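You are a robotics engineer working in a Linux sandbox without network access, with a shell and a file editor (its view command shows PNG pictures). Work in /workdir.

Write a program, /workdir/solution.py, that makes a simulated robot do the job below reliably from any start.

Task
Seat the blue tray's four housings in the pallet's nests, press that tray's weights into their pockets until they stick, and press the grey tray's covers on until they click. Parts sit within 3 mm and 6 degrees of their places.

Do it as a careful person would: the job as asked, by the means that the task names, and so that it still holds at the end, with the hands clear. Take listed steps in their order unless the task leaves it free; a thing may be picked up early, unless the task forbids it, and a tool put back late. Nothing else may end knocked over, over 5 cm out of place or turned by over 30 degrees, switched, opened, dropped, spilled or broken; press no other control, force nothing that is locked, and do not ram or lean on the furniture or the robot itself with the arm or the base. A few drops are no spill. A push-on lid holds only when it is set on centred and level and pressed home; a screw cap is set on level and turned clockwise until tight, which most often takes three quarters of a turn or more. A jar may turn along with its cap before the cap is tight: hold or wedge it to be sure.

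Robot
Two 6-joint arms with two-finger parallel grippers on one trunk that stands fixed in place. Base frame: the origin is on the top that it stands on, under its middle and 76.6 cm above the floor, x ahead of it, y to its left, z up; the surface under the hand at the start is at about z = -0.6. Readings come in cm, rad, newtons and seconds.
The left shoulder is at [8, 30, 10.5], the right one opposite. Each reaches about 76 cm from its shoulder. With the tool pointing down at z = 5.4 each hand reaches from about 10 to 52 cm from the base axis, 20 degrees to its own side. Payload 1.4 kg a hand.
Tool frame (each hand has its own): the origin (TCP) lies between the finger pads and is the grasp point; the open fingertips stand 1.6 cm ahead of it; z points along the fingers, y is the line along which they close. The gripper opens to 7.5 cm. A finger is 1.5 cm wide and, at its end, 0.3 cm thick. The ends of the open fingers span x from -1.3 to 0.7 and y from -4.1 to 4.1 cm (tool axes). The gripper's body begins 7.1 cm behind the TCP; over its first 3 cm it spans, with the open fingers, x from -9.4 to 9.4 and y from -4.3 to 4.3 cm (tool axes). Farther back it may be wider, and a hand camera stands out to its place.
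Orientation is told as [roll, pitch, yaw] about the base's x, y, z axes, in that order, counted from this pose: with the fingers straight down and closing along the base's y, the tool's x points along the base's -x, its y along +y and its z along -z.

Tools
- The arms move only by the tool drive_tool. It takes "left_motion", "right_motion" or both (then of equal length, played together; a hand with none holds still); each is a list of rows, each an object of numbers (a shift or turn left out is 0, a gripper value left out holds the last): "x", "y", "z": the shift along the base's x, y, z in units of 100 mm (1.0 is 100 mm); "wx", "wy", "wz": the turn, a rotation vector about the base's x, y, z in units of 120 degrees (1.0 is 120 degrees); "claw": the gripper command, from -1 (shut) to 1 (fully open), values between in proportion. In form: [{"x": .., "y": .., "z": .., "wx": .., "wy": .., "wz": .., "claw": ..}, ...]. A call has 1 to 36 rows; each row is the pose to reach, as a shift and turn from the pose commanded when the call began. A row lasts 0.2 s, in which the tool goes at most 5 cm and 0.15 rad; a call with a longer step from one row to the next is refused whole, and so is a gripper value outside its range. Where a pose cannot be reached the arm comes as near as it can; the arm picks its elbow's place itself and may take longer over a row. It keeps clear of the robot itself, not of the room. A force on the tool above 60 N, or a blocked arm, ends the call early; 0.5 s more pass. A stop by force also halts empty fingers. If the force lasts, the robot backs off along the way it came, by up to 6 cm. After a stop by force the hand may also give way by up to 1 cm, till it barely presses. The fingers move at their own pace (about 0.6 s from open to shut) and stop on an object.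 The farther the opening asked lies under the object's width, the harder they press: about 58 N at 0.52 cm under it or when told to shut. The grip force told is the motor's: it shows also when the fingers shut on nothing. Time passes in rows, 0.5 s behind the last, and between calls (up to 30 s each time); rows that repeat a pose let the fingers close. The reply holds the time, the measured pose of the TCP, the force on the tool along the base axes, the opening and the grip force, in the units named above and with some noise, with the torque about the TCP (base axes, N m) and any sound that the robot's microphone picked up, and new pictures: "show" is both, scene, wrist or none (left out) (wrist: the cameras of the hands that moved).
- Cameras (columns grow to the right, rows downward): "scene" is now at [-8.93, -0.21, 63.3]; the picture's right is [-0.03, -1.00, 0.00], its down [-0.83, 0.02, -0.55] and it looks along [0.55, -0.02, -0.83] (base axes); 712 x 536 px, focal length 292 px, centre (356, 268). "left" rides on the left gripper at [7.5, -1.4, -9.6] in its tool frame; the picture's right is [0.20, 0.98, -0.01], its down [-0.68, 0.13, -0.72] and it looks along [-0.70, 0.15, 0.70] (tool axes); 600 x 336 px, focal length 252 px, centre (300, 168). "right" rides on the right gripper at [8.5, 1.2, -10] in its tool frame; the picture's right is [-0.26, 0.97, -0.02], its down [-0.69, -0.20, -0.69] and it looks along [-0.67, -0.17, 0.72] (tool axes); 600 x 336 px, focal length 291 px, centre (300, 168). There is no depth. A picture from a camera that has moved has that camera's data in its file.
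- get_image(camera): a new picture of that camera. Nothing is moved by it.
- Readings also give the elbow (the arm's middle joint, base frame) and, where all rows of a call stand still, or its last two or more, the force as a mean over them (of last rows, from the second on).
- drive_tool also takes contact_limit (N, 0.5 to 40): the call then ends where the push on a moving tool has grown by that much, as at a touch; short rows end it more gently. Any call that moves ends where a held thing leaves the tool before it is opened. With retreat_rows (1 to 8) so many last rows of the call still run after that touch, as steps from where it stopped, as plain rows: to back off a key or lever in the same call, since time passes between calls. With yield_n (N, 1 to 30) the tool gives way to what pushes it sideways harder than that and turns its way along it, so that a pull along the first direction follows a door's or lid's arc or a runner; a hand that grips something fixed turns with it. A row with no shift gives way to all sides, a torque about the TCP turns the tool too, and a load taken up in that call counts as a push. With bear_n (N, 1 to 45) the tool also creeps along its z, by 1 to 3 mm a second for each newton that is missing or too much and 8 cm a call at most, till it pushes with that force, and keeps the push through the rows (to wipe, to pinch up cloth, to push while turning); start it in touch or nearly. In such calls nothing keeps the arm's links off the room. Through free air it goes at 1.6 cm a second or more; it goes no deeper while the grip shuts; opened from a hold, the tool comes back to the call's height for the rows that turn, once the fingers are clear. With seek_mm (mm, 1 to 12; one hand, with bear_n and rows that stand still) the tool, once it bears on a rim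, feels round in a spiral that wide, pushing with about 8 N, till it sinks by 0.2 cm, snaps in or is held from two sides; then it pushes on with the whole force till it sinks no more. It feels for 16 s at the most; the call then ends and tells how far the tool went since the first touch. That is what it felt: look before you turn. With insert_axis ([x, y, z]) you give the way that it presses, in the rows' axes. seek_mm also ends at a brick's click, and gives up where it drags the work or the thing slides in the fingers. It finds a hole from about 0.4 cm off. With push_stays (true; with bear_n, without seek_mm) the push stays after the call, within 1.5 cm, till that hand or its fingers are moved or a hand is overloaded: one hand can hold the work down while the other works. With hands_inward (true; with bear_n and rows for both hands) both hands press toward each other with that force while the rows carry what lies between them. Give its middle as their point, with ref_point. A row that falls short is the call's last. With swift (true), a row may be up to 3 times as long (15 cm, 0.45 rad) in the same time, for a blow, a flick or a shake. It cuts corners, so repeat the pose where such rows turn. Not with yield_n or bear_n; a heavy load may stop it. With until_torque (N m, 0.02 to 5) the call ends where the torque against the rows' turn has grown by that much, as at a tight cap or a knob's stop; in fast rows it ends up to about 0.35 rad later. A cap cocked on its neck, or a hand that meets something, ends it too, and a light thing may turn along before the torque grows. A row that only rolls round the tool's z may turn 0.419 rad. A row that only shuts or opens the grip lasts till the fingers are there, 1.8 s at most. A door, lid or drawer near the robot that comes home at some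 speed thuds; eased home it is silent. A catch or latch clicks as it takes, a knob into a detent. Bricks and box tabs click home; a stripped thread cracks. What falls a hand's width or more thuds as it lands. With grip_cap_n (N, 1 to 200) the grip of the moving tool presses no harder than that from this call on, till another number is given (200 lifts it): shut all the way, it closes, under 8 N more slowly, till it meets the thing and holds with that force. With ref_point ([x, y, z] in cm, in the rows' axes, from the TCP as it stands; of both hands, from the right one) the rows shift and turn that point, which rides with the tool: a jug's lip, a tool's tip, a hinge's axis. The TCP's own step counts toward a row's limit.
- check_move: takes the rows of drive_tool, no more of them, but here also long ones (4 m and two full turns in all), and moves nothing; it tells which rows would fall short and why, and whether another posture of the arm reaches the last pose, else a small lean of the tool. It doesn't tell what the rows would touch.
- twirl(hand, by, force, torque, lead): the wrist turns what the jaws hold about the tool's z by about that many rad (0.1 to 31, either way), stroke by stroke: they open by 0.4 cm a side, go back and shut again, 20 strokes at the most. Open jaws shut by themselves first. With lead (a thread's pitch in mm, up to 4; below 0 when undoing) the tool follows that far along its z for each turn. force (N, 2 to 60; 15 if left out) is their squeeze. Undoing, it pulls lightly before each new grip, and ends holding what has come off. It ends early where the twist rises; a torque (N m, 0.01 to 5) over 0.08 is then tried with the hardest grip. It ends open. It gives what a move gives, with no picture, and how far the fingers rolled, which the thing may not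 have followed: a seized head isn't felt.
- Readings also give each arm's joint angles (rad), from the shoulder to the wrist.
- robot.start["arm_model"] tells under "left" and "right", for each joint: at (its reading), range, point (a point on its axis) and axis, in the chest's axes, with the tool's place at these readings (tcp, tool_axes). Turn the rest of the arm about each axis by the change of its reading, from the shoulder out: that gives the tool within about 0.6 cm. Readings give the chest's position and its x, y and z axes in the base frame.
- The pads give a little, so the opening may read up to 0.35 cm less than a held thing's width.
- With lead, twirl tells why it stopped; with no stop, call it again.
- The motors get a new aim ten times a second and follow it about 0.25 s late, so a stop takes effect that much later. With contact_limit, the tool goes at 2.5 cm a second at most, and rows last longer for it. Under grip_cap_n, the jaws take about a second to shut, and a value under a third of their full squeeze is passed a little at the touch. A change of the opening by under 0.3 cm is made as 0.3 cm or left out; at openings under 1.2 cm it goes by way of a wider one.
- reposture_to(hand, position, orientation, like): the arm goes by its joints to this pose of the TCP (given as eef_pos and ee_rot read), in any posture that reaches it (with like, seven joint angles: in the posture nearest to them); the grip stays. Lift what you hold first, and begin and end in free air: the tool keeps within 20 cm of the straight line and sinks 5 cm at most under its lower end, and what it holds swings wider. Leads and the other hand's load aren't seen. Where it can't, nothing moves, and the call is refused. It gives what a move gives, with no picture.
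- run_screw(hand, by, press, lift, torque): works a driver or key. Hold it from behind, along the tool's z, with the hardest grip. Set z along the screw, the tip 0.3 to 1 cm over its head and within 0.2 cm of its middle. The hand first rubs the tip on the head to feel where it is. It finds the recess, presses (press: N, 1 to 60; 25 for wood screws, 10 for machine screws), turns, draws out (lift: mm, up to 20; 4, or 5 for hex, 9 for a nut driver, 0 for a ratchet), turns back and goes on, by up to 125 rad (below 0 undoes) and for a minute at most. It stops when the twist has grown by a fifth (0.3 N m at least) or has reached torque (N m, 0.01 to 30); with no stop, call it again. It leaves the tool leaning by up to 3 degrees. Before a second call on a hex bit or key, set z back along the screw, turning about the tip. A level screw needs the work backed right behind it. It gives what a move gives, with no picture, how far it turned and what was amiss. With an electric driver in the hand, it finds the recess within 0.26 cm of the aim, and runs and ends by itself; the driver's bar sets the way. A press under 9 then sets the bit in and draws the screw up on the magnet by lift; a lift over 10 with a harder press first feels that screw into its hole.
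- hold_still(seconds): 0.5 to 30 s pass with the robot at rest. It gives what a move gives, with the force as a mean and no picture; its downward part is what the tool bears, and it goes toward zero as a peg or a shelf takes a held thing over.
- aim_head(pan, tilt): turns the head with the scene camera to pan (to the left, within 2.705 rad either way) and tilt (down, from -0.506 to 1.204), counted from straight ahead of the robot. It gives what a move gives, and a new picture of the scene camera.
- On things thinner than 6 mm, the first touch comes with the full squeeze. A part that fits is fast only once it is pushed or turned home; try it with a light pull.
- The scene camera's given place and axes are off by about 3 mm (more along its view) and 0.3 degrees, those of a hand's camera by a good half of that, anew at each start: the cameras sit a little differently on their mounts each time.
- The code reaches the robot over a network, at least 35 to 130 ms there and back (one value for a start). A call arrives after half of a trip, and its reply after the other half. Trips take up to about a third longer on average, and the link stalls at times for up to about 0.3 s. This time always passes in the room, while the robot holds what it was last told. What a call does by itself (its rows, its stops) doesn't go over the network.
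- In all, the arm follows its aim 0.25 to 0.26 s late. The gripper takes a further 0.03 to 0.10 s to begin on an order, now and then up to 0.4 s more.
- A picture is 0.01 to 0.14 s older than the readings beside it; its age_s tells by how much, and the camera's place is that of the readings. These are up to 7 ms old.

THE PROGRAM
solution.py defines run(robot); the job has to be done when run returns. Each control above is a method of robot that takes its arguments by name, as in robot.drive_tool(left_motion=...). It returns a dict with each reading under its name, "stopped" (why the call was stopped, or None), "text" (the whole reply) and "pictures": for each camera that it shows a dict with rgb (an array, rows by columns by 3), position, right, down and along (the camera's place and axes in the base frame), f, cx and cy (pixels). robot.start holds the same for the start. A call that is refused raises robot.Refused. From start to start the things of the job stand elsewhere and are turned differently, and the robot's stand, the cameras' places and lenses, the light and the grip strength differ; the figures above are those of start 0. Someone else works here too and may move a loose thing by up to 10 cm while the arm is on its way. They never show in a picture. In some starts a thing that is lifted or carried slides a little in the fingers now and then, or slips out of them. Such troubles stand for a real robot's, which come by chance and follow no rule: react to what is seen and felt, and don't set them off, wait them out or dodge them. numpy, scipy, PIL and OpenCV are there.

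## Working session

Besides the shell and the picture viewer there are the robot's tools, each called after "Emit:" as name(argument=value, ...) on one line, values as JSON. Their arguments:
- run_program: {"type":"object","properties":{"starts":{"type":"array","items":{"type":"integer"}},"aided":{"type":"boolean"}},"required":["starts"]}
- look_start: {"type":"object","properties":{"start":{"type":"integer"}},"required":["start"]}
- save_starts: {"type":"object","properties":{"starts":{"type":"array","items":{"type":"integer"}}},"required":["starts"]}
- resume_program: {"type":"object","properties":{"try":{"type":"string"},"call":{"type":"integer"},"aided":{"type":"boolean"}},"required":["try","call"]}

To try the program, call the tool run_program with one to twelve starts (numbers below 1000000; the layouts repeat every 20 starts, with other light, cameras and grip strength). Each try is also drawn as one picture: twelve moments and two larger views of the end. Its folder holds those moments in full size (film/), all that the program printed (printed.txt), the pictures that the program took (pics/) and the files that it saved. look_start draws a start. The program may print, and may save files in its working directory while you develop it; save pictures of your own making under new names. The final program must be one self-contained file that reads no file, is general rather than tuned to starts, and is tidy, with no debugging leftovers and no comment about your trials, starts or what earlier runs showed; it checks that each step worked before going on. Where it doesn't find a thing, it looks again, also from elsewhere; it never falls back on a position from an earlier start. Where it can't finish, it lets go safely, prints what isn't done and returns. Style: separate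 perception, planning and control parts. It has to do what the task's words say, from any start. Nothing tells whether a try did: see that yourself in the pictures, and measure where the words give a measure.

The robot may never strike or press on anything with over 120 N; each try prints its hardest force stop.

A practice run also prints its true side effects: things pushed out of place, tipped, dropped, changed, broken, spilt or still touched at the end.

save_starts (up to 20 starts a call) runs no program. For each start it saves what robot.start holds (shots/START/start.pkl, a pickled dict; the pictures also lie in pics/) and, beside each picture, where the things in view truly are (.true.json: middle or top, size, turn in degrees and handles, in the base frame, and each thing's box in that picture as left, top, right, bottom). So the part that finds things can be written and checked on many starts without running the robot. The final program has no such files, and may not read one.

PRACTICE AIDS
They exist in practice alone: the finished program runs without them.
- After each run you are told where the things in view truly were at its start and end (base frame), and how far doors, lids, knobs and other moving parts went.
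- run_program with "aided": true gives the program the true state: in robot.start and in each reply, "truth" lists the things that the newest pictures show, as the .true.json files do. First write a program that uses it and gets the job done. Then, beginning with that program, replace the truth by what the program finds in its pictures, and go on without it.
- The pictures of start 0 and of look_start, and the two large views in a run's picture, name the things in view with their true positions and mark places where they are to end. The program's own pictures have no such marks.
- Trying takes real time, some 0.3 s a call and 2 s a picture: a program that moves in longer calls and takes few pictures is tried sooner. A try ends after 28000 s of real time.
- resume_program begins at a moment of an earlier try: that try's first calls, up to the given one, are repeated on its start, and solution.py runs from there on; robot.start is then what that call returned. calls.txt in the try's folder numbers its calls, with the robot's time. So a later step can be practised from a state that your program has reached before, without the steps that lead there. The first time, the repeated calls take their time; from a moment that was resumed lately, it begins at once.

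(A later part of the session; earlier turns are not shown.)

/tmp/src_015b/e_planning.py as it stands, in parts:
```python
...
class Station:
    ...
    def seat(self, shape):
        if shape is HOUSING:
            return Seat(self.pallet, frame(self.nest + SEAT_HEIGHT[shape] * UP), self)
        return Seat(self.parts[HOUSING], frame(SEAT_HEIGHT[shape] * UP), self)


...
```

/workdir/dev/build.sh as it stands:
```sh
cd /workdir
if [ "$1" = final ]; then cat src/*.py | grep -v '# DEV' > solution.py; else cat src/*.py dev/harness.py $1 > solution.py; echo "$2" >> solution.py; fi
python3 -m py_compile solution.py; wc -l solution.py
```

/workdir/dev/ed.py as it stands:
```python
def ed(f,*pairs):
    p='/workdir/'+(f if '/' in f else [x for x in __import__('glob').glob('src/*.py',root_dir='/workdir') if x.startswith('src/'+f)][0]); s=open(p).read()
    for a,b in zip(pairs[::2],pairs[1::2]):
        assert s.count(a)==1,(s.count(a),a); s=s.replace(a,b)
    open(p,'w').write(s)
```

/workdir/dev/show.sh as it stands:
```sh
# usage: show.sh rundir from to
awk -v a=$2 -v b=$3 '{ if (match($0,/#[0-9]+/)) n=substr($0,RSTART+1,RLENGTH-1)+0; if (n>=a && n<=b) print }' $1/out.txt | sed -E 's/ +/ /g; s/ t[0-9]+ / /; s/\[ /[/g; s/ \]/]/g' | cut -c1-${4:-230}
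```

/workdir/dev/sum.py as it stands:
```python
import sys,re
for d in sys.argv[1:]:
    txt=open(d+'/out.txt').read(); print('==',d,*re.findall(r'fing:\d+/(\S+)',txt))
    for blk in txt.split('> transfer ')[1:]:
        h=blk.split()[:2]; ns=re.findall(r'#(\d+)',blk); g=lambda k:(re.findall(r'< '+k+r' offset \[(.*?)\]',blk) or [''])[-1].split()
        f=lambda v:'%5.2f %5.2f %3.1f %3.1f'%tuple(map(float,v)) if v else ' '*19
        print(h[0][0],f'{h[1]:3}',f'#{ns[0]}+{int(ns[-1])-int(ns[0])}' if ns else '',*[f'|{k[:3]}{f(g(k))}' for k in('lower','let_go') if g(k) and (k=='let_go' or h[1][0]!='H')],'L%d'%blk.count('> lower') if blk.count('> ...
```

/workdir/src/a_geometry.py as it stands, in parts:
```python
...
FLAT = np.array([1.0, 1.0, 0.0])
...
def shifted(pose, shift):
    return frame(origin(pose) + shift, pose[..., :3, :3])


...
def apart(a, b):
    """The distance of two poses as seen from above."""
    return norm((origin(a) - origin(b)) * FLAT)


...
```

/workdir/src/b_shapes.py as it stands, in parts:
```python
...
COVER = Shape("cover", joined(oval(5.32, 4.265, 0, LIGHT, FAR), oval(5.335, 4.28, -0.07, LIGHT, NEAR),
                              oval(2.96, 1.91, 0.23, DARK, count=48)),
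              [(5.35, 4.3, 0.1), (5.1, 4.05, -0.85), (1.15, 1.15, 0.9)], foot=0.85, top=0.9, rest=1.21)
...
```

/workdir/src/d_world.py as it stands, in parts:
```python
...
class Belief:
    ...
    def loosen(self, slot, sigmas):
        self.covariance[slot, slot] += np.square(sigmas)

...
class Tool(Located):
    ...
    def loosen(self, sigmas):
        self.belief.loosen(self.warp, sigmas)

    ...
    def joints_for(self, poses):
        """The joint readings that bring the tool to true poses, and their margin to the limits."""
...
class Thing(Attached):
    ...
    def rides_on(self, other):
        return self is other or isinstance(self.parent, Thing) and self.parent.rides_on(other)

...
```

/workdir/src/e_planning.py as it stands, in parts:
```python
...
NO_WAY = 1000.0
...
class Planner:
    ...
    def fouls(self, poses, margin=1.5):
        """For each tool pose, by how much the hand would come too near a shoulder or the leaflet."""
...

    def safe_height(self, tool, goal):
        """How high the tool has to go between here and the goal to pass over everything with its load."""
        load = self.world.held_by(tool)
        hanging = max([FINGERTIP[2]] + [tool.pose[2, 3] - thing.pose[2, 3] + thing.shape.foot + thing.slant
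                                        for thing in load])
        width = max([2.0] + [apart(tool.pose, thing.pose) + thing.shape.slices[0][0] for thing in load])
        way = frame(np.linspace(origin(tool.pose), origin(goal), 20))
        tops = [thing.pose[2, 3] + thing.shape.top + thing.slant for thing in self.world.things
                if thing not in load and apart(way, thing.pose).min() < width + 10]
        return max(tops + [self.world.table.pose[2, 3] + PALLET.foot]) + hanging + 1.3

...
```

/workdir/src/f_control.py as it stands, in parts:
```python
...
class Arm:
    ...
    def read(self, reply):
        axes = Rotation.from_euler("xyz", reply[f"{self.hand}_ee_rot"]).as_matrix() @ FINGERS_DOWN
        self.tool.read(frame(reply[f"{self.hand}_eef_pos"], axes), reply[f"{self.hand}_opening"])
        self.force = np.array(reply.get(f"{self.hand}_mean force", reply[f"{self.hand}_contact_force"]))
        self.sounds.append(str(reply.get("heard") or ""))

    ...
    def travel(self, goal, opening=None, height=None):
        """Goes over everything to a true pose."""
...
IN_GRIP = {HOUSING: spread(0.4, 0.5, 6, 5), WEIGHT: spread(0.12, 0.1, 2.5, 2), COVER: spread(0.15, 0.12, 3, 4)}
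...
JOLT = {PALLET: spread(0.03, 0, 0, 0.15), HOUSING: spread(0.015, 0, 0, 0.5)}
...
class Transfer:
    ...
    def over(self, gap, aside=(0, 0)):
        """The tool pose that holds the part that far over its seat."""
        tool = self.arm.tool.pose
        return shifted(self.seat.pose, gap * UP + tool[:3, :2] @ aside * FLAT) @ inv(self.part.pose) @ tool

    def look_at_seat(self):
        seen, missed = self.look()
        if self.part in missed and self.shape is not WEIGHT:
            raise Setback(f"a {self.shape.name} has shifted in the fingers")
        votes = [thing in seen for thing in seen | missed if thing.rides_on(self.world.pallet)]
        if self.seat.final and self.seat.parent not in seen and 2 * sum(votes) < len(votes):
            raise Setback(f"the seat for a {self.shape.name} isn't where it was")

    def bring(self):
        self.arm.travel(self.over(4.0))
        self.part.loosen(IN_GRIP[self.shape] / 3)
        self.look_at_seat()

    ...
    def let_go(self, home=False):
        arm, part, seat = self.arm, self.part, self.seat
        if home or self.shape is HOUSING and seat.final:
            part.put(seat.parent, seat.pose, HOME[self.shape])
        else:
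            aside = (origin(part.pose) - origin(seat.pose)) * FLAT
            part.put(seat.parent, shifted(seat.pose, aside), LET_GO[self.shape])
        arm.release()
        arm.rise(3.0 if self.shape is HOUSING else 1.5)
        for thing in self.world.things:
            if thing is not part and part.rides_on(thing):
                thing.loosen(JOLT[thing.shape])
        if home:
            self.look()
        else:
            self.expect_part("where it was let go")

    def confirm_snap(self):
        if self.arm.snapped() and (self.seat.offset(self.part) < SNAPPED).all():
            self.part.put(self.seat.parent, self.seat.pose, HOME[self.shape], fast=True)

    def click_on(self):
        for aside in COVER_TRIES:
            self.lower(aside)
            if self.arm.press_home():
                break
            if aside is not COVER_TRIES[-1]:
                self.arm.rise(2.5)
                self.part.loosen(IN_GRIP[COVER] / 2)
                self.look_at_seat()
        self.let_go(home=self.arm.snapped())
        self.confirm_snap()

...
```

View /workdir/v/a.png

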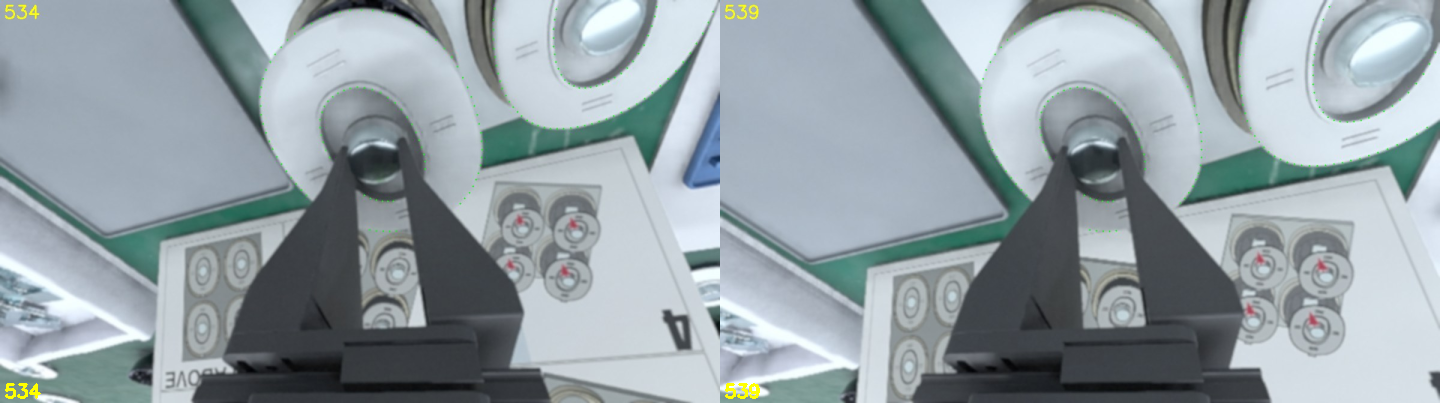

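```bash
cd /workdir && python3 - <<'E'
exec(open('dev/ed.py').read())
ed('e', '''    def safe_height(self, tool, goal):''','''    def beside(self, tool, goal):
        """A pose to one side of the goal, from which the camera sees what the load would hide there."""
        poses = shifted(goal, np.outer([6, -6, 0], goal[:3, 1] * FLAT))
        cost = 10 * self.fouls(poses) + NO_WAY * (tool.joints_for(poses)[1] < -0.1)
        return poses[np.argmin(cost + apart(poses, tool.pose) + [0, 0, 20])]

    def safe_height(self, tool, goal):''')
ed('f', '''        self.arm.travel(self.over(4.0))
''','''        self.arm.travel(self.planner.beside(self.arm.tool, self.over(3.0)) if self.shape is COVER else self.over(4.0))
''',
'''        for thing in self.world.things:
            if thing is not part and part.rides_on(thing):
                thing.loosen(JOLT[thing.shape])
        if home:''','''        self.jolt(1)
        if home:''',
'''    def confirm_snap(self):''','''    def jolt(self, times):
        """Notes that the things under the seat may have shifted."""
        for thing in self.world.things:
            if self.seat.final and self.seat.parent.rides_on(thing):
                thing.loosen(times * JOLT[thing.shape])

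    def confirm_snap(self):''',
'''                self.part.loosen(IN_GRIP[COVER] / 2)
                self.look_at_seat()
''','''                self.part.loosen(IN_GRIP[COVER] / 2)
                self.jolt(2)
                self.bring()
''')
E
sh dev/build.sh && export OMP_NUM_THREADS=1 && timeout 500 python3 dev/fake.py 2 2>&1 | tail -5
```

```text
1825 solution.py
All housings are seated, with their weights stuck and their covers clicked on.
real 30 cpu 30
time 352.0500000000004 calls 290 0
```

Emit:
run_program(starts=[22,28,34,20,21,25], aided=true)

```text
start 22: the program ran to its end; ended at 453 s after 329 calls; force stops 0; side effects: none; picture: runs/020_start22/film.png
truly, at the start (base frame, cm): nest pallet middle [29.4, 3.7, 1.2], turned -93.0 degrees; speaker housing middle [25.1, 25.2, 2.5], turned 176.0 degrees; speaker housing middle [27.9, 36.0, 2.5], turned -102.0 degrees; speaker housing middle [38.7, 24.4, 2.5], turned -5.0 degrees; speaker housing middle [40.2, 35.8, 2.5], turned 87.0 degrees; ballast weight middle [47.9, 21.9, 1.8], turned 173.0 degrees; housing cover middle [34.1, -15.2, 1.2], turned 93.0 degrees; ballast weight middle [48.5, 26.8, 1.8], turned 4.0 degrees; housing cover middle [34.0, -26.2, 1.2], turned 170.0 degrees; ballast weight middle [48.7, 32.3, 1.8], turned -174.0 degrees; housing cover middle [22.9, -14.6, 1.2], turned -115.0 degrees; ballast weight middle [48.7, 36.9, 1.8], turned -176.0 degrees; housing cover middle [21.4, -25.6, 1.2], turned -160.0 degrees; housing tray middle [35.5, 30.2, 0.9], turned 87.0 degrees; work board middle [41.2, 40.2, 0.1], turned -93.0 degrees; steel weight middle [36.6, -44.4, 1.9], turned -128.0 degrees
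truly, at the end (base frame, cm): nest pallet middle [29.4, 3.7, 1.2], turned -93.0 degrees; speaker housing middle [22.9, -1.2, 2.9], turned 175.0 degrees; speaker housing middle [23.5, 9.2, 2.9], turned 177.0 degrees; speaker housing middle [35.2, -1.8, 2.9], turned -3.0 degrees; speaker housing middle [35.9, 8.6, 2.9], turned -4.0 degrees; ballast weight middle [22.9, -1.2, 3.0], turned 177.0 degrees; housing cover middle [23.3, 9.2, 5.1], turned 177.0 degrees; ballast weight middle [35.2, -1.8, 3.0], turned -3.0 degrees; housing cover middle [35.0, -1.8, 5.1], turned 177.0 degrees; housing cover middle [36.1, 8.6, 5.1], turned -2.0 degrees; housing cover middle [22.7, -1.2, 5.1], turned 176.0 degrees; steel weight middle [23.0, -54.2, 2.4], turned 81.0 degrees; steel weight middle [19.9, -49.2, 1.5], turned -68.0 degrees; steel weight middle [22.9, -54.5, 1.9], turned 131.0 degrees; steel weight middle [21.8, -56.6, 2.0], turned -49.0 degrees; steel weight middle [21.4, -54.0, 1.2], turned 11.0 degrees
All housings are seated, with their weights stuck and their covers clicked on.
real 610 cpu 51

start 28: the program ran to its end; ended at 488 s after 357 calls; force stops 0; side effects: none; picture: runs/020_start28/film.png
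truly, at the start (base frame, cm): nest pallet middle [33.9, 7.4, 1.3], turned -93.0 degrees; speaker housing middle [29.0, 30.2, 2.6], turned -11.0 degrees; speaker housing middle [29.3, 40.0, 2.6], turned -1.0 degrees; speaker housing middle [43.2, 26.8, 2.6], turned 148.0 degrees; speaker housing middle [42.2, 38.3, 2.6], turned 167.0 degrees; ballast weight middle [51.8, 25.1, 1.8], turned 167.0 degrees; housing cover middle [40.1, -11.8, 1.3], turned -77.0 degrees; ballast weight middle [51.8, 30.1, 1.8], turned 8.0 degrees; housing cover middle [38.6, -22.9, 1.3], turned -4.0 degrees; ballast weight middle [52.3, 35.0, 1.8], turned 179.0 degrees; housing cover middle [25.7, -10.8, 1.3], turned 12.0 degrees; ballast weight middle [53.4, 40.4, 1.8], turned -35.0 degrees; housing cover middle [26.2, -21.4, 1.3], turned 138.0 degrees; housing tray middle [39.5, 33.2, 1.0], turned 87.0 degrees; steel weight middle [33.4, -37.1, 1.6], turned -9.0 degrees; steel weight middle [40.8, -41.5, 2.0], turned -128.0 degrees
truly, at the end (base frame, cm): nest pallet middle [33.9, 7.4, 1.3], turned -93.0 degrees; speaker housing middle [27.4, 2.6, 3.0], turned -3.0 degrees; speaker housing middle [28.1, 12.9, 3.0], turned -3.0 degrees; speaker housing middle [39.8, 1.9, 3.0], turned 177.0 degrees; speaker housing middle [40.3, 12.3, 3.0], turned 177.0 degrees; ballast weight middle [39.8, 1.9, 3.0], turned 177.0 degrees; housing cover middle [40.0, 1.9, 5.1], turned -2.0 degrees; housing cover middle [27.9, 12.9, 5.1], turned 177.0 degrees; ballast weight middle [28.1, 12.9, 3.0], turned 175.0 degrees; housing cover middle [40.5, 12.3, 5.1], turned -4.0 degrees; housing cover middle [27.2, 2.6, 5.1], turned 176.0 degrees; steel weight middle [26.1, -53.7, 2.1], turned -49.0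 degrees; steel weight middle [27.4, -51.3, 2.4], turned 82.0 degrees; steel weight middle [25.7, -51.1, 1.3], turned 11.0 degrees; steel weight middle [24.2, -46.3, 1.5], turned -68.0 degrees; steel weight middle [27.2, -51.6, 1.9], turned 131.0 degrees
All housings are seated, with their weights stuck and their covers clicked on.
real 636 cpu 59

start 34: the program ran to its end; ended at 515 s after 380 calls; force stops 0; side effects: none; picture: runs/020_start34/film.png
truly, at the start (base frame, cm): nest pallet middle [33.1, 4.2, 1.1], turned -96.0 degrees; speaker housing middle [30.8, 27.5, 2.4], turned -7.0 degrees; speaker housing middle [29.9, 38.3, 2.4], turned 77.0 degrees; speaker housing middle [43.0, 25.7, 2.4], turned 168.0 degrees; speaker housing middle [44.0, 38.1, 2.4], turned 20.0 degrees; ballast weight middle [53.1, 21.6, 1.6], turned 152.0 degrees; housing cover middle [39.2, -14.0, 1.1], turned 157.0 degrees; ballast weight middle [53.4, 27.6, 1.6], turned 173.0 degrees; housing cover middle [37.1, -25.3, 1.1], turned -130.0 degrees; ballast weight middle [54.0, 32.3, 1.6], turned 163.0 degrees; housing cover middle [21.5, -12.4, 1.2], turned -6.0 degrees; ballast weight middle [54.8, 37.7, 1.6], turned 174.0 degrees; housing cover middle [25.9, -22.6, 1.1], turned 84.0 degrees; housing tray middle [41.1, 31.2, 0.8], turned 84.0 degrees; steel weight middle [30.9, -38.7, 1.4], turned -12.0 degrees; work board middle [47.3, 40.8, 0.0], turned -96.0 degrees
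truly, at the end (base frame, cm): nest pallet middle [33.1, 4.2, 1.1], turned -96.0 degrees; speaker housing middle [26.4, -0.3, 2.8], turned -6.0 degrees; speaker housing middle [27.5, 10.0, 2.8], turned -6.0 degrees; speaker housing middle [38.7, -1.6, 2.8], turned 174.0 degrees; speaker housing middle [39.8, 8.7, 2.8], turned -5.0 degrees; housing cover middle [26.2, -0.2, 4.9], turned 175.0 degrees; housing cover middle [38.5, -1.6, 4.9], turned 174.0 degrees; housing cover middle [40.0, 8.7, 4.9], turned -6.0 degrees; ballast weight middle [38.7, -1.6, 2.9], turned 176.0 degrees; housing cover middle [27.7, 10.0, 4.9], turned -6.0 degrees; steel weight middle [24.1, -52.5, 2.2], turned 78.0 degrees; steel weight middle [22.7, -54.8, 1.9], turned -52.0 degrees; steel weight middle [24.0, -52.8, 1.7], turned 127.0 degrees; steel weight middle [22.4, -52.2, 1.1], turned 7.0 degrees; steel weight middle [22.9, -55.8, 1.4], turned -158.0 degrees; steel weight middle [21.3, -47.3, 1.3], turned -71.0 degrees
All housings are seated, with their weights stuck and their covers clicked on.
real 707 cpu 56

start 20: the program ran to its end; ended at 489 s after 342 calls; force stops 0; side effects: none; picture: runs/020_start20/film.png
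truly, at the start (base frame, cm): nest pallet middle [29.8, -0.7, 0.6], turned -83.0 degrees; speaker housing middle [25.1, 19.2, 2.0], turned 17.0 degrees; speaker housing middle [25.7, 31.1, 2.0], turned -54.0 degrees; speaker housing middle [37.4, 18.9, 2.0], turned 135.0 degrees; speaker housing middle [37.9, 29.2, 2.0], turned 157.0 degrees; ballast weight middle [46.8, 18.8, 1.2], turned -177.0 degrees; housing cover middle [38.5, -20.2, 0.6], turned -95.0 degrees; ballast weight middle [47.0, 24.0, 1.2], turned -179.0 degrees; housing cover middle [40.2, -31.2, 0.6], turned 178.0 degrees; ballast weight middle [46.9, 28.5, 1.2], turned -164.0 degrees; housing cover middle [25.3, -20.7, 0.6], turned 127.0 degrees; ballast weight middle [46.4, 33.5, 1.2], turned 172.0 degrees; housing cover middle [24.2, -31.8, 0.6], turned 38.0 degrees; housing tray middle [33.9, 25.5, 0.4], turned 93.0 degrees; work board middle [38.4, 36.1, -0.4], turned -87.0 degrees; cover tray middle [31.9, -26.0, -0.2], turned -88.0 degrees
truly, at the end (base frame, cm): nest pallet middle [29.8, -0.7, 0.6], turned -83.0 degrees; speaker housing middle [24.3, -6.6, 2.4], turned 6.0 degrees; speaker housing middle [23.0, 3.7, 2.4], turned 7.0 degrees; speaker housing middle [36.5, -5.1, 2.4], turned -173.0 degrees; speaker housing middle [35.4, 5.2, 2.4], turned -173.0 degrees; ballast weight middle [36.5, -5.1, 2.4], turned -172.0 degrees; housing cover middle [35.2, 5.2, 4.5], turned -173.0 degrees; housing cover middle [36.3, -5.1, 4.5], turned -174.0 degrees; housing cover middle [22.8, 3.7, 4.5], turned -173.0 degrees; ballast weight middle [35.4, 5.2, 2.4], turned -176.0 degrees; housing cover middle [24.1, -6.6, 4.5], turned -174.0 degrees; steel weight middle [27.3, -55.1, 0.9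], turned -61.0 degrees; steel weight middle [27.2, -51.6, 0.7], turned 4.0 degrees; steel weight middle [27.2, -48.3, 0.9], turned 46.0 degrees; steel weight middle [28.4, -49.2, 1.3], turned 33.0 degrees; steel weight middle [31.0, -51.9, 1.3], turned -164.0 degrees
truly, parts that move: kitchen scale tare button slides from 0 (shut) to 2 (open) mm: -0 at the start, -0 to -0 on the way, -0 at the end
All housings are seated, with their weights stuck and their covers clicked on.
real 662 cpu 53

start 21: the program ran to its end; ended at 498 s after 362 calls; force stops 0; side effects: none; picture: runs/020_start21/film.png
truly, at the start (base frame, cm): nest pallet middle [29.7, -1.2, 0.9], turned -92.0 degrees; speaker housing middle [28.5, 19.3, 2.2], turned 159.0 degrees; speaker housing middle [29.3, 31.3, 2.2], turned -41.0 degrees; speaker housing middle [42.9, 17.6, 2.2], turned -40.0 degrees; speaker housing middle [44.2, 29.8, 2.2], turned 52.0 degrees; ballast weight middle [50.9, 14.1, 1.5], turned 159.0 degrees; housing cover middle [36.7, -22.0, 0.9], turned 0.0 degrees; ballast weight middle [51.9, 19.0, 1.5], turned 163.0 degrees; housing cover middle [34.4, -33.6, 0.9], turned 134.0 degrees; ballast weight middle [51.9, 24.6, 1.5], turned -10.0 degrees; housing cover middle [24.9, -20.4, 0.9], turned -41.0 degrees; ballast weight middle [52.5, 30.1, 1.5], turned 164.0 degrees; housing cover middle [22.0, -32.7, 0.9], turned 2.0 degrees; housing tray middle [39.2, 23.6, 0.6], turned 83.0 degrees; work board middle [45.5, 33.3, -0.2], turned -97.0 degrees; mobile phone middle [43.8, 40.0, 0.5], turned -96.0 degrees
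truly, at the end (base frame, cm): nest pallet middle [29.7, -1.2, 0.9], turned -92.0 degrees; speaker housing middle [23.3, -6.2, 2.6], turned 177.0 degrees; speaker housing middle [23.7, 4.2, 2.6], turned -1.0 degrees; speaker housing middle [35.7, -6.7, 2.6], turned -1.0 degrees; speaker housing middle [36.0, 3.8, 2.6], turned -2.0 degrees; housing cover middle [35.8, 3.7, 4.8], turned 180.0 degrees; ballast weight middle [35.7, -6.7, 2.7], turned 177.0 degrees; housing cover middle [35.5, -6.7, 4.8], turned 179.0 degrees; housing cover middle [23.9, 4.2, 4.8], turned -1.0 degrees; ballast weight middle [36.0, 3.8, 2.7], turned 179.0 degrees; housing cover middle [23.5, -6.2, 4.8], turned -3.0 degrees; steel weight middle [24.0, -51.3, 2.2], turned -68.0 degrees; steel weight middle [18.8, -54.6, 1.2], turned -71.0 degrees; steel weight middle [20.9, -49.0, 1.6], turned 23.0 degrees; steel weight middle [23.1, -52.1, 1.6], turned -174.0 degrees; steel weight middle [19.4, -51.2, 0.9], turned -6.0 degrees
truly, parts that move: kitchen scale tare button slides from 0 (shut) to 2 (open) mm: -0 at the start, -0 to -0 on the way, -0 at the end
All housings are seated, with their weights stuck and their covers clicked on.
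real 674 cpu 56

start 25: the program ran to its end; ended at 551 s after 421 calls; force stops 0; side effects: none; picture: runs/020_start25/film.png
truly, at the start (base frame, cm): nest pallet middle [34.6, 1.7, 1.0], turned -86.0 degrees; speaker housing middle [29.9, 22.9, 2.3], turned -4.0 degrees; speaker housing middle [31.5, 34.1, 2.3], turned 125.0 degrees; speaker housing middle [43.8, 24.1, 2.3], turned -7.0 degrees; speaker housing middle [42.4, 36.0, 2.3], turned 9.0 degrees; ballast weight middle [52.9, 20.9, 1.6], turned 23.0 degrees; housing cover middle [42.1, -17.2, 1.0], turned 34.0 degrees; ballast weight middle [53.0, 26.3, 1.6], turned -2.0 degrees; housing cover middle [41.5, -27.9, 1.0], turned -170.0 degrees; ballast weight middle [52.7, 30.7, 1.6], turned 12.0 degrees; housing cover middle [29.7, -16.4, 1.0], turned -45.0 degrees; ballast weight middle [52.7, 36.5, 1.6], turned -174.0 degrees; housing cover middle [27.7, -26.8, 1.0], turned 146.0 degrees; housing tray middle [40.0, 28.5, 0.7], turned 90.0 degrees; cover tray middle [34.2, -22.4, 0.2], turned -91.0 degrees; work board middle [44.6, 38.7, -0.1], turned -91.0 degrees
truly, at the end (base frame, cm): nest pallet middle [34.6, 1.7, 1.0], turned -86.0 degrees; speaker housing middle [28.8, -3.9, 2.7], turned 3.0 degrees; speaker housing middle [28.0, 6.4, 2.7], turned -178.0 degrees; speaker housing middle [41.2, -3.1, 2.7], turned 3.0 degrees; speaker housing middle [40.4, 7.3, 2.7], turned 4.0 degrees; housing cover middle [28.2, 6.5, 4.9], turned 3.0 degrees; ballast weight middle [41.2, -3.1, 2.8], turned 4.0 degrees; housing cover middle [41.4, -3.0, 4.9], turned 4.0 degrees; housing cover middle [40.2, 7.3, 4.9], turned -176.0 degrees; ballast weight middle [40.4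, 7.3, 2.8], turned -176.0 degrees; housing cover middle [28.6, -3.9, 4.9], turned -178.0 degrees; steel weight middle [27.4, -51.5, 1.3], turned -65.0 degrees; steel weight middle [27.6, -48.1, 1.0], turned 0.0 degrees; steel weight middle [29.1, -56.3, 1.0], turned 13.0 degrees; steel weight middle [30.8, -56.4, 2.2], turned 84.0 degrees; steel weight middle [28.9, -45.7, 1.7], turned 30.0 degrees
truly, parts that move: kitchen scale tare button slides from 0 (shut) to 2 (open) mm: -0 at the start, -0 to -0 on the way, -0 at the end
All housings are seated, with their weights stuck and their covers clicked on.
real 783 cpu 63
```

```bash
cd /workdir && python3 dev/sum.py runs/020_start* | cut -c1-110; python3 dev/covstat.py | grep 020; grep -h -E "PRINT Setback: |would meet|out of reach|REFUSED" runs/020_*/out.txt | cut -c1-260
```

```text
== runs/020_start20 0.83/1 0.94/1 0.89/2 0.88/0 0.95/5 0.93/2
l H5  #17+17 |let 0.03  0.00 0.1 1.2   
l H4  #35+20 |let 0.06  0.01 0.1 0.7   
l H2  #56+18 |let 0.02  0.01 0.1 0.7   
l H3  #75+18 |let 0.02  0.01 0.2 0.9   
l W9  #94+30 |low 0.05  0.28 0.2 0.2 |let 0.10  0.22 1.2 0.7  snap 
l W8  #125+28 |low 0.01  0.23 0.2 0.2 |let 0.07  0.13 1.1 1.1  snap 
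l W7  #154+28 |low 0.09  0.31 0.2 0.3 |let 0.08  0.21 1.2 1.1  snap 
l W6  #183+32 |low 0.02  0.26 0.1 0.2 |let 0.08  0.14 1.2 0.6  snap 
r C10 #216+40 |low 0.02  0.08 0.1 0.3 |let 0.01 -0.00 0.2 0.3 L2 snap 
r C11 #257+24 |low 0.06  0.09 0.3 0.3 |let 0.06  0.00 0.0 0.3  snap 
r C13 #282+32 |low 0.04  0.06 0.2 0.3 |let 0.02 -0.00 0.0 0.2  snap 
r C12 #315+27 |low 0.09  0.09 0.3 0.3 |let 0.06 -0.00 0.0 0.1  snap 
== runs/020_start21 0.77/1 0.89/0 0.92/3 0.91/2 0.91/1 0.93/0
l H3  #17+18 |let 0.04  0.01 0.2 0.3   
l H2  #36+18 |let 0.04  0.02 0.1 2.6   
l H4  #55+17 |let 0.02  0.01 0.2 1.4   
l H5  #73+9   housing isn't where it was seen. 
l H5  #83+19 |let 0.04  0.02 0.3 2.1   
l W6  #103+40 |low 0.04  0.22 0.5 0.0 |let 0.07  0.06 0.4 0.1  snap 
l W7  #144+32 |low 0.05  0.24 0.2 0.1 |let 0.05  0.10 0.8 0.1  snap 
l W9  #177+39 |low 0.16  0.25 0.6 0.2 |let 0.04  0.15 0.6 1.5  snap 
l W8  #217+34 |low 0.04  0.20 0.2 0.1 |let 0.06  0.05 0.5 0.2  snap 
r C12 #252+28 |low 0.06  0.08 0.3 0.4 |let 0.00  0.00 0.0 0.1  snap 
r C11 #281+25 |low 0.05  0.10 0.1 0.6 |let 0.07  0.01 0.0 0.5  snap 
r C13 #307+27 |low 0.02  0.07 0.2 0.4 |let 0.04  0.00 0.0 0.2  snap 
r C10 #335+27 |low 0.07  0.05 0.4 0.5 |let 0.02 -0.00 0.0 0.1  snap 
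== runs/020_start22 0.84/2 0.89/4 0.91/2 0.89/3 0.93/2 0.94/0
l H5  #17+20 |let 0.05  0.00 0.0 0.2   
l H2  #38+19 |let 0.01  0.01 0.1 1.1   
l H4  #58+18 |let 0.05  0.01 0.1 0.1   
l H3  #77+18 |let 0.02  0.01 0.2 1.0   
l W6  #96+30 |low 0.08  0.27 0.6 0.3 |let 0.05  0.07 0.5 0.2  snap 
l W9  #127+27 |low 0.09  0.27 0.6 0.1 |let 0.05  0.13 0.7 0.5  snap 
l W8  #155+26 |low 0.01  0.17 0.7 0.3 |let 0.03  0.03 0.1 0.3  snap 
l W7  #182+33 |low 0.04  0.19 0.5 0.2 |let 0.05  0.05 0.5 0.1  snap 
r C12 #216+29 |low 0.08  0.08 0.3 0.6 |let 0.02 -0.00 0.1 0.1  snap 
l C10 #246+26 |low 0.00  0.04 0.3 0.4 |let 0.05  0.00 0.1 0.4  snap 
r C11 #273+26 |low 0.05  0.05 0.3 0.5 |let 0.04  0.00 0.0 0.3  snap 
r C13 #300+29 |low 0.09  0.07 0.4 0.3 |let 0.05 -0.00 0.1 0.2  snap 
== runs/020_start25 0.86/2 0.94/2 0.98/2 0.90/1 0.98/0 0.94/3
l H3  #17+17 |let 0.04  0.01 0.2 1.3   
l H2  #35+18 |let 0.06  0.02 0.2 1.1   
l H4  #54+18 |let 0.16 -0.02 6.1 2.5   
l H4  #73+18 |let 0.03 -0.01 0.0 3.4   
l H5  #92+19 |let 0.05  0.02 0.2 1.1   
l W7  #112+33 |low 0.07  0.30 0.3 0.1 |let 0.02  0.11 0.2 0.4  snap 
l W8  #146+22 |low 0.17  0.34 0.5 0.2 |let 0.53  0.26 1.1 3.0   
l W8  #169+31 |low 0.04  0.11 0.3 0.2 |let 0.09  0.14 1.1 0.4  snap 
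l W9  #201+30 |low 0.15  0.25 0.1 0.0 |let 0.02  0.13 0.6 0.5  snap 
l W6  #232+32 |low 0.09  0.27 0.6 0.1 |let 0.03  0.11 0.5 0.3  snap 
r C11 #265+27 |low 0.05  0.07 0.3 0.2 |let 0.01  0.00 0.1 0.3  snap 
r C12 #293+49 |low 0.03  0.03 0.3 0.4 |let 0.04 -0.00 0.1 0.1 L2 snap 
r C13 #343+48 |low 0.08  0.03 0.4 0.0 |let 0.03 -0.00 0.1 0.2 L2 snap 
r C10 #392+29 |low 0.09  0.12 0.5 0.1 |let 0.04 -0.00 0.0 0.3  snap 
== runs/020_start28 0.75/2 0.88/2 0.94/1 0.88/2 0.89/1 0.90/1
l H5  #17+9   housing isn't where it was seen. 
l H5  #27+18 |let 0.02  0.01 0.1 1.8   
l H4  #46+19 |let 0.05  0.02 0.1 1.4   
l H3  #66+18 |let 0.04  0.00 0.2 1.2   
l H2  #85+20 |let 0.03  0.01 0.1 0.2   
l W8  #106+35 |low 0.10  0.25 0.3 0.3 |let 0.02  0.10 0.6 0.7  snap 
l W6  #142+31 |low 0.10  0.34 0.5 0.0 |let 0.04  0.13 0.4 0.6  snap 
l W7  #174+31 |low 0.10  0.21 0.5 0.2 |let 0.06  0.11 0.5 1.2  snap 
l W9  #206+37 |low 0.07  0.27 0.6 0.4 |let 0.02  0.11 0.5 0.1  snap 
l C12 #244+29 |low 0.02  0.07 0.3 0.3 |let 0.02 -0.00 0.1 0.1  snap 
r C11 #274+26 |low 0.17  0.09 0.2 0.1 |let 0.01  0.00 0.0 0.0  snap 
r C13 #301+23 |low 0.03  0.06 0.3 0.4 |let 0.03 -0.00 0.1 0.0  snap 
r C10 #325+32 |low 0.07  0.10 0.2 0.1 |let 0.07  0.00 0.1 0.2  snap 
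== runs/020_start34 0.81/3 0.90/5 0.93/6 0.92/1 0.94/0 0.95/3
l H3  #17+19 |let 0.08  0.01 0.3 1.3   
l H2  #37+18 |let 0.04  0.01 0.2 0.3   
l H4  #56+17 |let 0.01 -0.00 0.1 2.1   
l H5  #74+17 |let 0.04  0.00 0.1 0.4   
l W8  #92+32 |low 0.03  0.16 0.3 0.4 |let 0.17  0.28 3.4 0.9   
l W8  #125+26 |low 0.03  0.10 0.2 0.0 |let 0.02  0.03 0.3 0.2  snap 
l W9  #152+39 |low 0.02  0.23 0.3 0.5 |let 0.05  0.05 0.9 1.2  snap 
l W7  #192+33 |low 0.05  0.23 0.6 0.3 |let 0.03  0.02 0.0 0.6  snap 
l W6  #226+36 |low 0.06  0.19 0.4 0.2 |let 0.08  0.09 0.6 0.7  snap 
r C11 #263+31 |low 0.05  0.01 0.2 0.1 |let 0.05  0.00 0.0 0.0  snap 
l C10 #295+27 |low 0.05  0.06 0.4 0.4 |let 0.03  0.00 0.1 0.0  snap 
r C12 #323+27 |low 0.07  0.11 0.4 0.4 |let 0.06  0.01 0.0 0.1  snap 
r C13 #351+29 |low 0.05  0.02 0.2 0.3 |let 0.02 -0.00 0.1 0.1  snap 
020_start20  r:-p   0.06 x2 | r:-p   0.07 x1 | r:---  0.17 x1 | r:pp   0.09 x1
020_start21  r:Hpp  0.08 x1 | r:pHH  0.03 x1 | r:Hpp  0.10 x1 | r:pp   0.11 x1
020_start22  r:--   0.07 x1 | l:-p   0.17 x1 | r:ppp  0.04 x1 | r:H--  0.13 x1
020_start25  r:ppp  0.04 x1 | r:ppp  0.03 x2 | r:ppp  0.17 x2 | r:Hp   0.12 x1
020_start28  l:Hpp  0.12 x1 | r:HH   0.12 x1 | r:Hp   0.10 x1 | r:ppp  0.04 x1
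020_start34  r:ppp  0.18 x1 | l:-H   0.04 x1 | r:Hpp  0.04 x1 | r:--   0.05 x1
PRINT Setback: a housing isn't where it was seen.
PRINT Setback: a housing isn't where it was seen.
```

```bash
cd /workdir && sh dev/show.sh runs/020_start20 224 256 170 | grep -v settle; echo; sh dev/show.sh runs/020_start25 301 342 170| grep -v settle; echo;  sh dev/show.sh runs/020_start34 100 124 170| grep -v settle
```

```text
 #224 place.bring.travel r14 [28.06 4.21 9.54] e [-0.03 0.3 0.25] F [-2 -3 -1] o 2.18
 #225 LOOK C10:96/0.91/1 H3:60/0.95/1
 H2 err [-0.11 0.22 -0.31] yaw 0.5 tilt 0.4/0 W8 err [-0.11 0.22 -0.26] yaw 1.5 tilt 0.4/0 C10 err [0.02 0.26 -0.28] yaw -0.2 tilt 0.5/1 inhand [0.02 -0.09 0. -0.14 -0.04
> lower right C10 [22.88 4.01 4.14] (0, 0)
 #230 LOOK C10:95/0.87/7 H3:120/0.97/2 W6:60/0.95/0 P0:46/0.96/0
 H2 err [-0.11 0.22 -0.31] yaw 0.5 tilt 0.4/0 W8 err [-0.11 0.22 -0.26] yaw 1.5 tilt 0.4/0 C10 err [-0.06 0.26 -0.25] yaw 0.6 tilt 0.2/1 inhand [0.02 -0.05 0. -0.21 -0.07
 #231 g.lower.steer r2 [22.07 4.48 6.98] e [-0.07 -0.18 -0.07] F [1 0 1] o 2.18
 #232 g.lower.steer r2 [22.05 4.51 6.96] e [-0.09 -0.15 0.08] F [-1 -3 -1] o 2.18
 #233 g.lower.steer r2 [22.1 4.61 6.82] e [-0.04 -0.05 0.11] F [-1 -2 1] o 2.18
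 #234 g.lower.steer r2 [22.04 4.45 6.7] e [-0.1 -0.21 0.16] F [0 -2 5] o 2.18
 #235 g.lower.steer r2 [22.06 4.45 6.64] e [-0.08 -0.21 0.27] F [-1 -3 8] o 2.18
< lower offset [0.25 0.39 1. 0.04] [-0.09 -0.23 0.38]
 #236 click_on.press_home.push r4 [21.91 4.32 6.19] e [-0.15 -0.13 -0.45] F [2 3 28] o 2.18
 #237 click_on.press_home.push r3 [21.98 4.29 5.67] e [-0.08 -0.16 -0.97] F [2 3 35] o 2.18
 #238 click_on.press_home.push r3 [22.03 4.23 5.51] e [-0.03 -0.22 -1.13] F [5 9 50] o 2.18
 #239 click_on.press_home.push r4 [22.08 4.49 6.6] e [0.02 0.04 -0.04] F [1 -2 1] o 2.18
 #240 click_on.rise.steer r4 [22.13 4.54 8.99] e [0.05 0.08 -0.11] F [0 -2 -2] o 2.18
 #241 click_on.bring.travel r5 [16.01 5.27 9.15] e [-0.07 -0.06 -0.15] F [1 4 1] o 2.18
 #242 LOOK C10:95/0.92/3 H2:73/0.86/2 H3:76/0.92/2 W6:60/1.00/0
 C10 err [-0.13 0.36 -0.35] yaw -0.4 tilt 3.8/4 inhand [0. -0.03 0.02 -2.81 1.84 -0.43]
> lower right C10 [22.94 3.96 4.14] (0, 0)
 #245 LOOK C10:97/0.92/0 H3:120/0.95/1 W6:60/1.00/0 P0:45/0.98/1
 H2 err [-0.03 0.27 -0.31] yaw 1.7 tilt 0.4/0 W8 err [-0.03 0.27 -0.26] yaw 1.7 tilt 0.4/0 C10 err [-0.08 0.25 -0.33] yaw 0.3 tilt 0.2/0 inhand [-0. -0.02 0.02 -3.02 1.93
 #246 g.lower.steer r2 [22.3 4.43 7.12] e [-0.03 -0.06 -0.04] F [1 4 0] o 2.18
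 #247 g.lower.steer r2 [22.32 4.56 7.08] e [0.01 0.09 0.1] F [0 1 0] o 2.18
 #248 g.lower.steer r2 [22.26 4.46 6.75] e [-0.05 -0.02 -0.06] F [0 0 0] o 2.18
 #249 g.lower.steer r2 [22.27 4.47 6.73] e [-0.03 -0.01 0.09] F [-1 -2 -2] o 2.18
 #250 g.lower.steer r2 [22.33 4.56 6.58] e [0.03 0.08 0.11] F [1 0 1] o 2.18
 #251 g.lower.steer r2 [22.3 4.47 6.45] e [0. -0.02 0.15] F [2 3 6] o 2.18
< lower offset [0.02 0.08 0.12 0.31] [0. -0.02 0.08]
 #252 click_on.press_home.push r4 [22.21 4.33 5.82] e [-0.09 -0.14 -0.63] F [-1 0 25] o 2.18 heard: snap
 #253 click_on.press_home.push r4 [22.31 4.52 6.36] e [0.01 0.05 -0.09] F [-2 -4 -2] o 2.18
> let_go right C10 [22.96 3.96 4.14]
 #254 let_go.release.grip r3 [22.31 4.55 6.39] e [0.01 0.08 -0.06] F [-1 -2 -2] o 3.17
 #255 let_go.rise.steer r3 [22.36 4.69 7.75] e [0.04 0.16 -0.14] F [-1 -2 -2] o 3.17
 #256 LOOK C10:95/0.90/2 H3:120/0.96/0 P0:48/0.90/0 W6:60/0.95/0
 H2 err [-0.03 0.28 -0.31] yaw 0.2 tilt 0.4/0 W8 err [-0.03 0.28 -0.26] yaw 1.2 tilt 0.4/0 C10 err [-0.1 0.26 -0.31] yaw -0.1 tilt 0.3/0
< let_go offset [0.01 -0. 0.2 0.3] [-0.01 0.01 -0.]
> confirm_snap right C10 [22.95 3.98 4.14]
< confirm_snap offset [0. 0. 0. 0.] [0. 0. 0.]
< transfer offset [0. 0. 0. 0.] [0. 0. 0.]
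> transfer right C11 [35.32 5.49 4.14]

 #301 place.bring.travel r12 [33.16 -8.23 9.89] e [-0. 0.06 0.22] F [-3 -1 -1] o 2.18
 #302 LOOK C12:93/0.91/1 C11:128/0.95/1 P0:57/0.95/1 W7:28/1.00/0 H5:41/1.00/0
 H3 err [-0.03 -0.39 -0.12] yaw -0.5 tilt 0.3/0 W7 err [0.02 -0.4 -0.19] yaw -0.2 tilt 0.5/0 C12 err [0.02 -0.41 -0.17] yaw 0.1 tilt 0.2/0 inhand [-0.03 -0.04 0.05 -0.12 
> lower right C12 [28.68 -4.19 4.63] (0, 0)
 #307 LOOK C12:92/0.90/0 C11:95/0.98/1 P0:74/0.85/1 H2:43/0.84/2 W6:23/1.00/0
 H3 err [-0.03 -0.39 -0.13] yaw -0.5 tilt 0.3/0 W7 err [0.03 -0.4 -0.2] yaw -0.2 tilt 0.5/0 C12 err [-0.04 -0.34 -0.26] yaw 0.8 tilt 0.4/0 inhand [-0.02 -0.03 0.05 -0.02 
 #309 LOOK C12:91/0.91/1 C11:95/0.98/0 P0:72/0.88/0 H2:45/0.89/1 W6:28/1.00/0
 H3 err [-0.03 -0.38 -0.13] yaw -0.5 tilt 0.3/0 W7 err [0.03 -0.4 -0.2] yaw -0.2 tilt 0.5/0 C12 err [-0.02 -0.35 -0.18] yaw 0.1 tilt 0.2/0 inhand [-0.02 -0.02 0.04 -0.01 
 #310 g.lower.steer r2 [28.69 -3.99 7.64] e [-0.05 0.11 0.11] F [0 -1 1] o 2.15
 #311 g.lower.steer r2 [28.66 -4.11 7.36] e [-0.09 0. 0.] F [1 0 1] o 2.15
 #312 g.lower.steer r2 [28.7 -4.08 7.32] e [-0.05 0.04 0.14] F [0 1 1] o 2.15
 #313 g.lower.steer r2 [28.66 -4.11 7.19] e [-0.09 0. 0.18] F [3 3 7] o 2.15
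< lower offset [0.11 0.44 0.24 0.25] [-0.1 0.02 0.45]
 #314 click_on.press_home.push r3 [28.46 -4.18 6.77] e [-0.2 -0.07 -0.42] F [4 -1 25] o 2.15
 #315 click_on.press_home.push r3 [28.42 -4.21 6.35] e [-0.24 -0.1 -0.84] F [4 -1 33] o 2.18
 #316 click_on.press_home.push r3 [28.38 -4.22 6.21] e [-0.28 -0.11 -0.98] F [2 -3 42] o 2.18
 #317 click_on.press_home.push r3 [28.37 -4.22 6.13] e [-0.29 -0.11 -1.06] F [4 -3 50] o 2.18
 #318 click_on.press_home.push r4 [28.54 -4.06 7.14] e [-0.12 0.05 -0.05] F [2 0 4] o 2.18
 #319 click_on.rise.steer r4 [28.6 -4.13 9.43] e [0.04 -0.04 -0.21] F [1 -1 -2] o 2.15
 #320 click_on.bring.travel r5 [24.44 0.08 9.83] e [-0.14 0.07 0.02] F [-2 -2 -1] o 2.15
 #321 LOOK C12:92/0.84/0 H3:76/1.00/3 H2:97/0.96/0 W9:60/1.00/0 P0:43/0.88/2 W7:35/0.97/2
 C12 err [0.02 -0.35 -0.22] yaw -0.0 tilt 1.5/2 inhand [-0.02 -0.01 0.02 0.5 0.64 1.19]
> lower right C12 [28.7 -4.26 4.62] (0, 0)
 #325 LOOK C12:91/0.92/1 C11:95/0.97/1 P0:72/0.85/0 H2:43/0.86/1 W6:27/1.00/0
 H3 err [-0. -0.36 -0.13] yaw 0.2 tilt 0.3/0 W7 err [0.04 -0.36 -0.2] yaw 0.3 tilt 0.6/0 C12 err [-0.06 -0.41 -0.2] yaw 0.8 tilt 0.8/1 inhand [-0. -0.01 0.04 0.51 0.59 1.
 #329 LOOK C12:93/0.89/0 C11:95/0.98/0 P0:72/0.83/0 H2:44/0.86/0 W6:24/1.00/0
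 H3 err [-0.01 -0.36 -0.13] yaw 0.2 tilt 0.3/0 W7 err [0.03 -0.36 -0.2] yaw 0.3 tilt 0.6/0 C12 err [-0.03 -0.35 -0.27] yaw 0.8 tilt 0.8/1 inhand [-0.01 -0. 0.03 0.51 0.58
 #330 g.lower.steer r2 [28.91 -4.34 7.63] e [0.04 -0.06 0.04] F [3 2 0] o 2.15
 #331 g.lower.steer r2 [28.87 -4.22 7.47] e [0. 0.07 0.05] F [1 1 1] o 2.15
 #332 g.lower.steer r2 [28.9 -4.33 7.28] e [0.03 -0.04 0.04] F [-3 -3 -1] o 2.15
 #333 g.lower.steer r2 [28.86 -4.24 7.2] e [-0.01 0.05 0.13] F [0 0 1] o 2.15
 #334 g.lower.steer r2 [28.86 -4.29 6.86] e [-0. -0. -0.03] F [1 0 2] o 2.15
 #335 g.lower.steer r2 [28.86 -4.32 6.82] e [-0. -0.03 0.1] F [2 3 7] o 2.15
< lower offset [0.03 0.03 0.29 0.38] [-0. -0.03 0.03]
 #336 click_on.press_home.push r3 [28.72 -4.47 6.37] e [-0.14 -0.15 -0.45] F [2 3 29] o 2.15
 #337 click_on.press_home.push r3 [28.69 -4.51 6.04] e [-0.17 -0.19 -0.78] F [3 3 33] o 2.15
 #338 click_on.press_home.push r3 [28.72 -4.51 5.82] e [-0.14 -0.19 -1.] F [3 6 45] o 2.15 heard: snap
 #339 click_on.press_home.push r4 [28.9 -4.28 6.76] e [0.04 0.04 -0.06] F [-3 -2 -2] o 2.15
> let_go right C12 [28.7 -4.26 4.62]
 #340 let_go.release.grip r3 [28.86 -4.25 6.78] e [0. 0.07 -0.04] F [0 0 0] o 3.16
 #341 let_go.rise.steer r3 [28.88 -4.26 8.04] e [0.01 0.01 -0.24] F [0 0 -2] o 3.16
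 #342 LOOK C12:88/0.91/0 P0:93/0.89/2 C11:83/0.96/0 H5:55/0.59/0 W6:47/0.98/0 H2:37/0.86/1
 H3 err [0.01 -0.36 -0.13] yaw 0.1 tilt 0.3/0 W7 err [0.04 -0.35 -0.2] yaw 0.2 tilt 0.6/0 C12 err [0. -0.37 -0.23] yaw 0.9 tilt 0.2/0
< let_go offset [0.04 -0. 0.08 0.15] [0.04 -0.01 -0.]
> confirm_snap right C12 [28.72 -4.26 4.62]
< confirm_snap offset [0. -0. 0. 0.] [-0. 0. 0.]
< transfer offset [0. -0. 0. 0.] [-0. 0. 0.]
> transfer right C13 [41.2 -3.43 4.62]

 #100 pick.rise.steer l3 [54.85 22.09 5.37] e [0.15 -0.04 0.08] F [-7 1 -1] o 2.06
 #101 LOOK W8:28/0.86/3 W9:60/1.00/1 W6:60/1.00/0
 W8 err [-0.04 0.61 -0.35] yaw 0.7 tilt 4.2/1 inhand [0.05 -0.01 0.02 0.01 4.43 0.23]
> place left W8 [26.76 -0.21 2.89]
 #102 place.bring.travel l18 [27.32 -1.93 9.12] e [-0.17 -0. 0.05] F [-2 2 -1] o 2.06
 #103 LOOK W8:28/0.96/0 H5:120/0.99/1 C12:128/0.97/2 H3:59/0.83/8 P0:67/0.94/1 H2:48/0.90/1 H4:55/1.00/0
 H3 err [0.32 0.14 -0.19] yaw 2.2 tilt 0.3/0 W8 err [-0.08 0.14 -0.35] yaw -0.3 tilt 0.7/5 inhand [0.08 -0. 0.02 0.09 4.76 0.23]
> lower left W8 [26.73 -0.16 2.91]
 #107 LOOK W8:27/1.00/0 H3:90/0.67/2 H5:105/0.92/4 P0:76/0.91/2 C12:71/0.92/2
 H3 err [0.37 0.19 -0.19] yaw 1.6 tilt 0.2/0 W8 err [-0.16 0.11 -0.3] yaw 0.3 tilt 0.6/5 inhand [0.08 -0.01 0.01 -0.08 4.76 0.11]
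 #108 g.lower.steer l2 [25.34 -2.56 5.79] e [-0.03 -0.11 0.06] F [0 2 1] o 2.06
 #109 g.lower.steer l2 [25.37 -2.54 5.67] e [-0. -0.11 0.11] F [0 1 1] o 2.06
 #110 g.lower.steer l2 [25.32 -2.44 5.44] e [-0.05 -0.01 0.05] F [1 -1 6] o 2.06
 #111 g.lower.steer l2 [25.36 -2.41 5.4] e [-0.01 0.02 0.18] F [-2 2 7] o 2.06
< lower offset [0.03 0.16 0.28 0.43] [-0.03 0.02 0.16]
> let_go left W8 [26.77 -0.11 2.91]
 #112 let_go.release.grip l3 [25.42 -2.52 5.29] e [0.05 -0.09 0.07] F [0 0 3] o 3.07
 #113 let_go.rise.steer l3 [25.36 -2.61 6.48] e [-0.07 -0.1 -0.31] F [0 0 -2] o 3.07
 #114 LOOK H3:94/0.88/4 H5:120/0.97/1 W8:60/1.00/9 P0:67/0.93/1 C12:82/0.94/1
 H3 err [0.33 0.17 -0.18] yaw 1.3 tilt 0.2/0 W8 err [0.12 0.14 -0.05] yaw 0.3 tilt 3.1/4
< let_go offset [0.17 0.28 3.35 0.95] [0.17 -0.03 0.28]
 #115 place.press_in.steer l2 [25.46 -2.46 6.69] e [0.13 -0.02 0.24] F [-2 2 -1] o 0.0
 #118 place.press_in.steer l2 [25.25 -2.3 5.5] e [-0.1 0.12 0.12] F [-1 0 5] o 0.0
 #119 press_in.press_home.push l5 [24.9 -2.04 4.75] e [-0.35 0.26 -0.75] F [2 0 26] o 0.0
 #120 press_in.press_home.push l3 [24.78 -1.96 4.51] e [-0.47 0.34 -0.99] F [3 -2 39] o 0.0
 #121 press_in.press_home.push l3 [24.67 -1.88 4.32] e [-0.58 0.42 -1.18] F [0 1 48] o 0.0
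 #122 press_in.press_home.push l6 [25.15 -2.35 5.57] e [-0.1 -0.05 0.07] F [-2 4 -1] o 0.0
 #123 press_in.rise.steer l5 [25.13 -2.31 8.35] e [-0.03 0.01 -0.22] F [0 0 -1] o 0.0
 #124 LOOK H5:120/1.00/1 H3:92/0.91/3 P0:89/0.87/4 C12:128/0.98/1 W8:48/1.00/1 H4:55/1.00/0
 H3 err [0.3 0.15 -0.18] yaw 1.1 tilt 0.2/0 W8 err [0.28 0.14 -0.08] yaw 0.5 tilt 3.5/4
> confirm_snap left W8 [26.7 -0.14 2.92]
< confirm_snap offset [0.26 0.25 3.69 1.44] [0.26 -0.02 0.24]
< transfer offset [0.26 0.25 3.69 1.44] [0.26 -0.02 0.24]
> transfer left W8 [26.7 -0.14 2.92]
```

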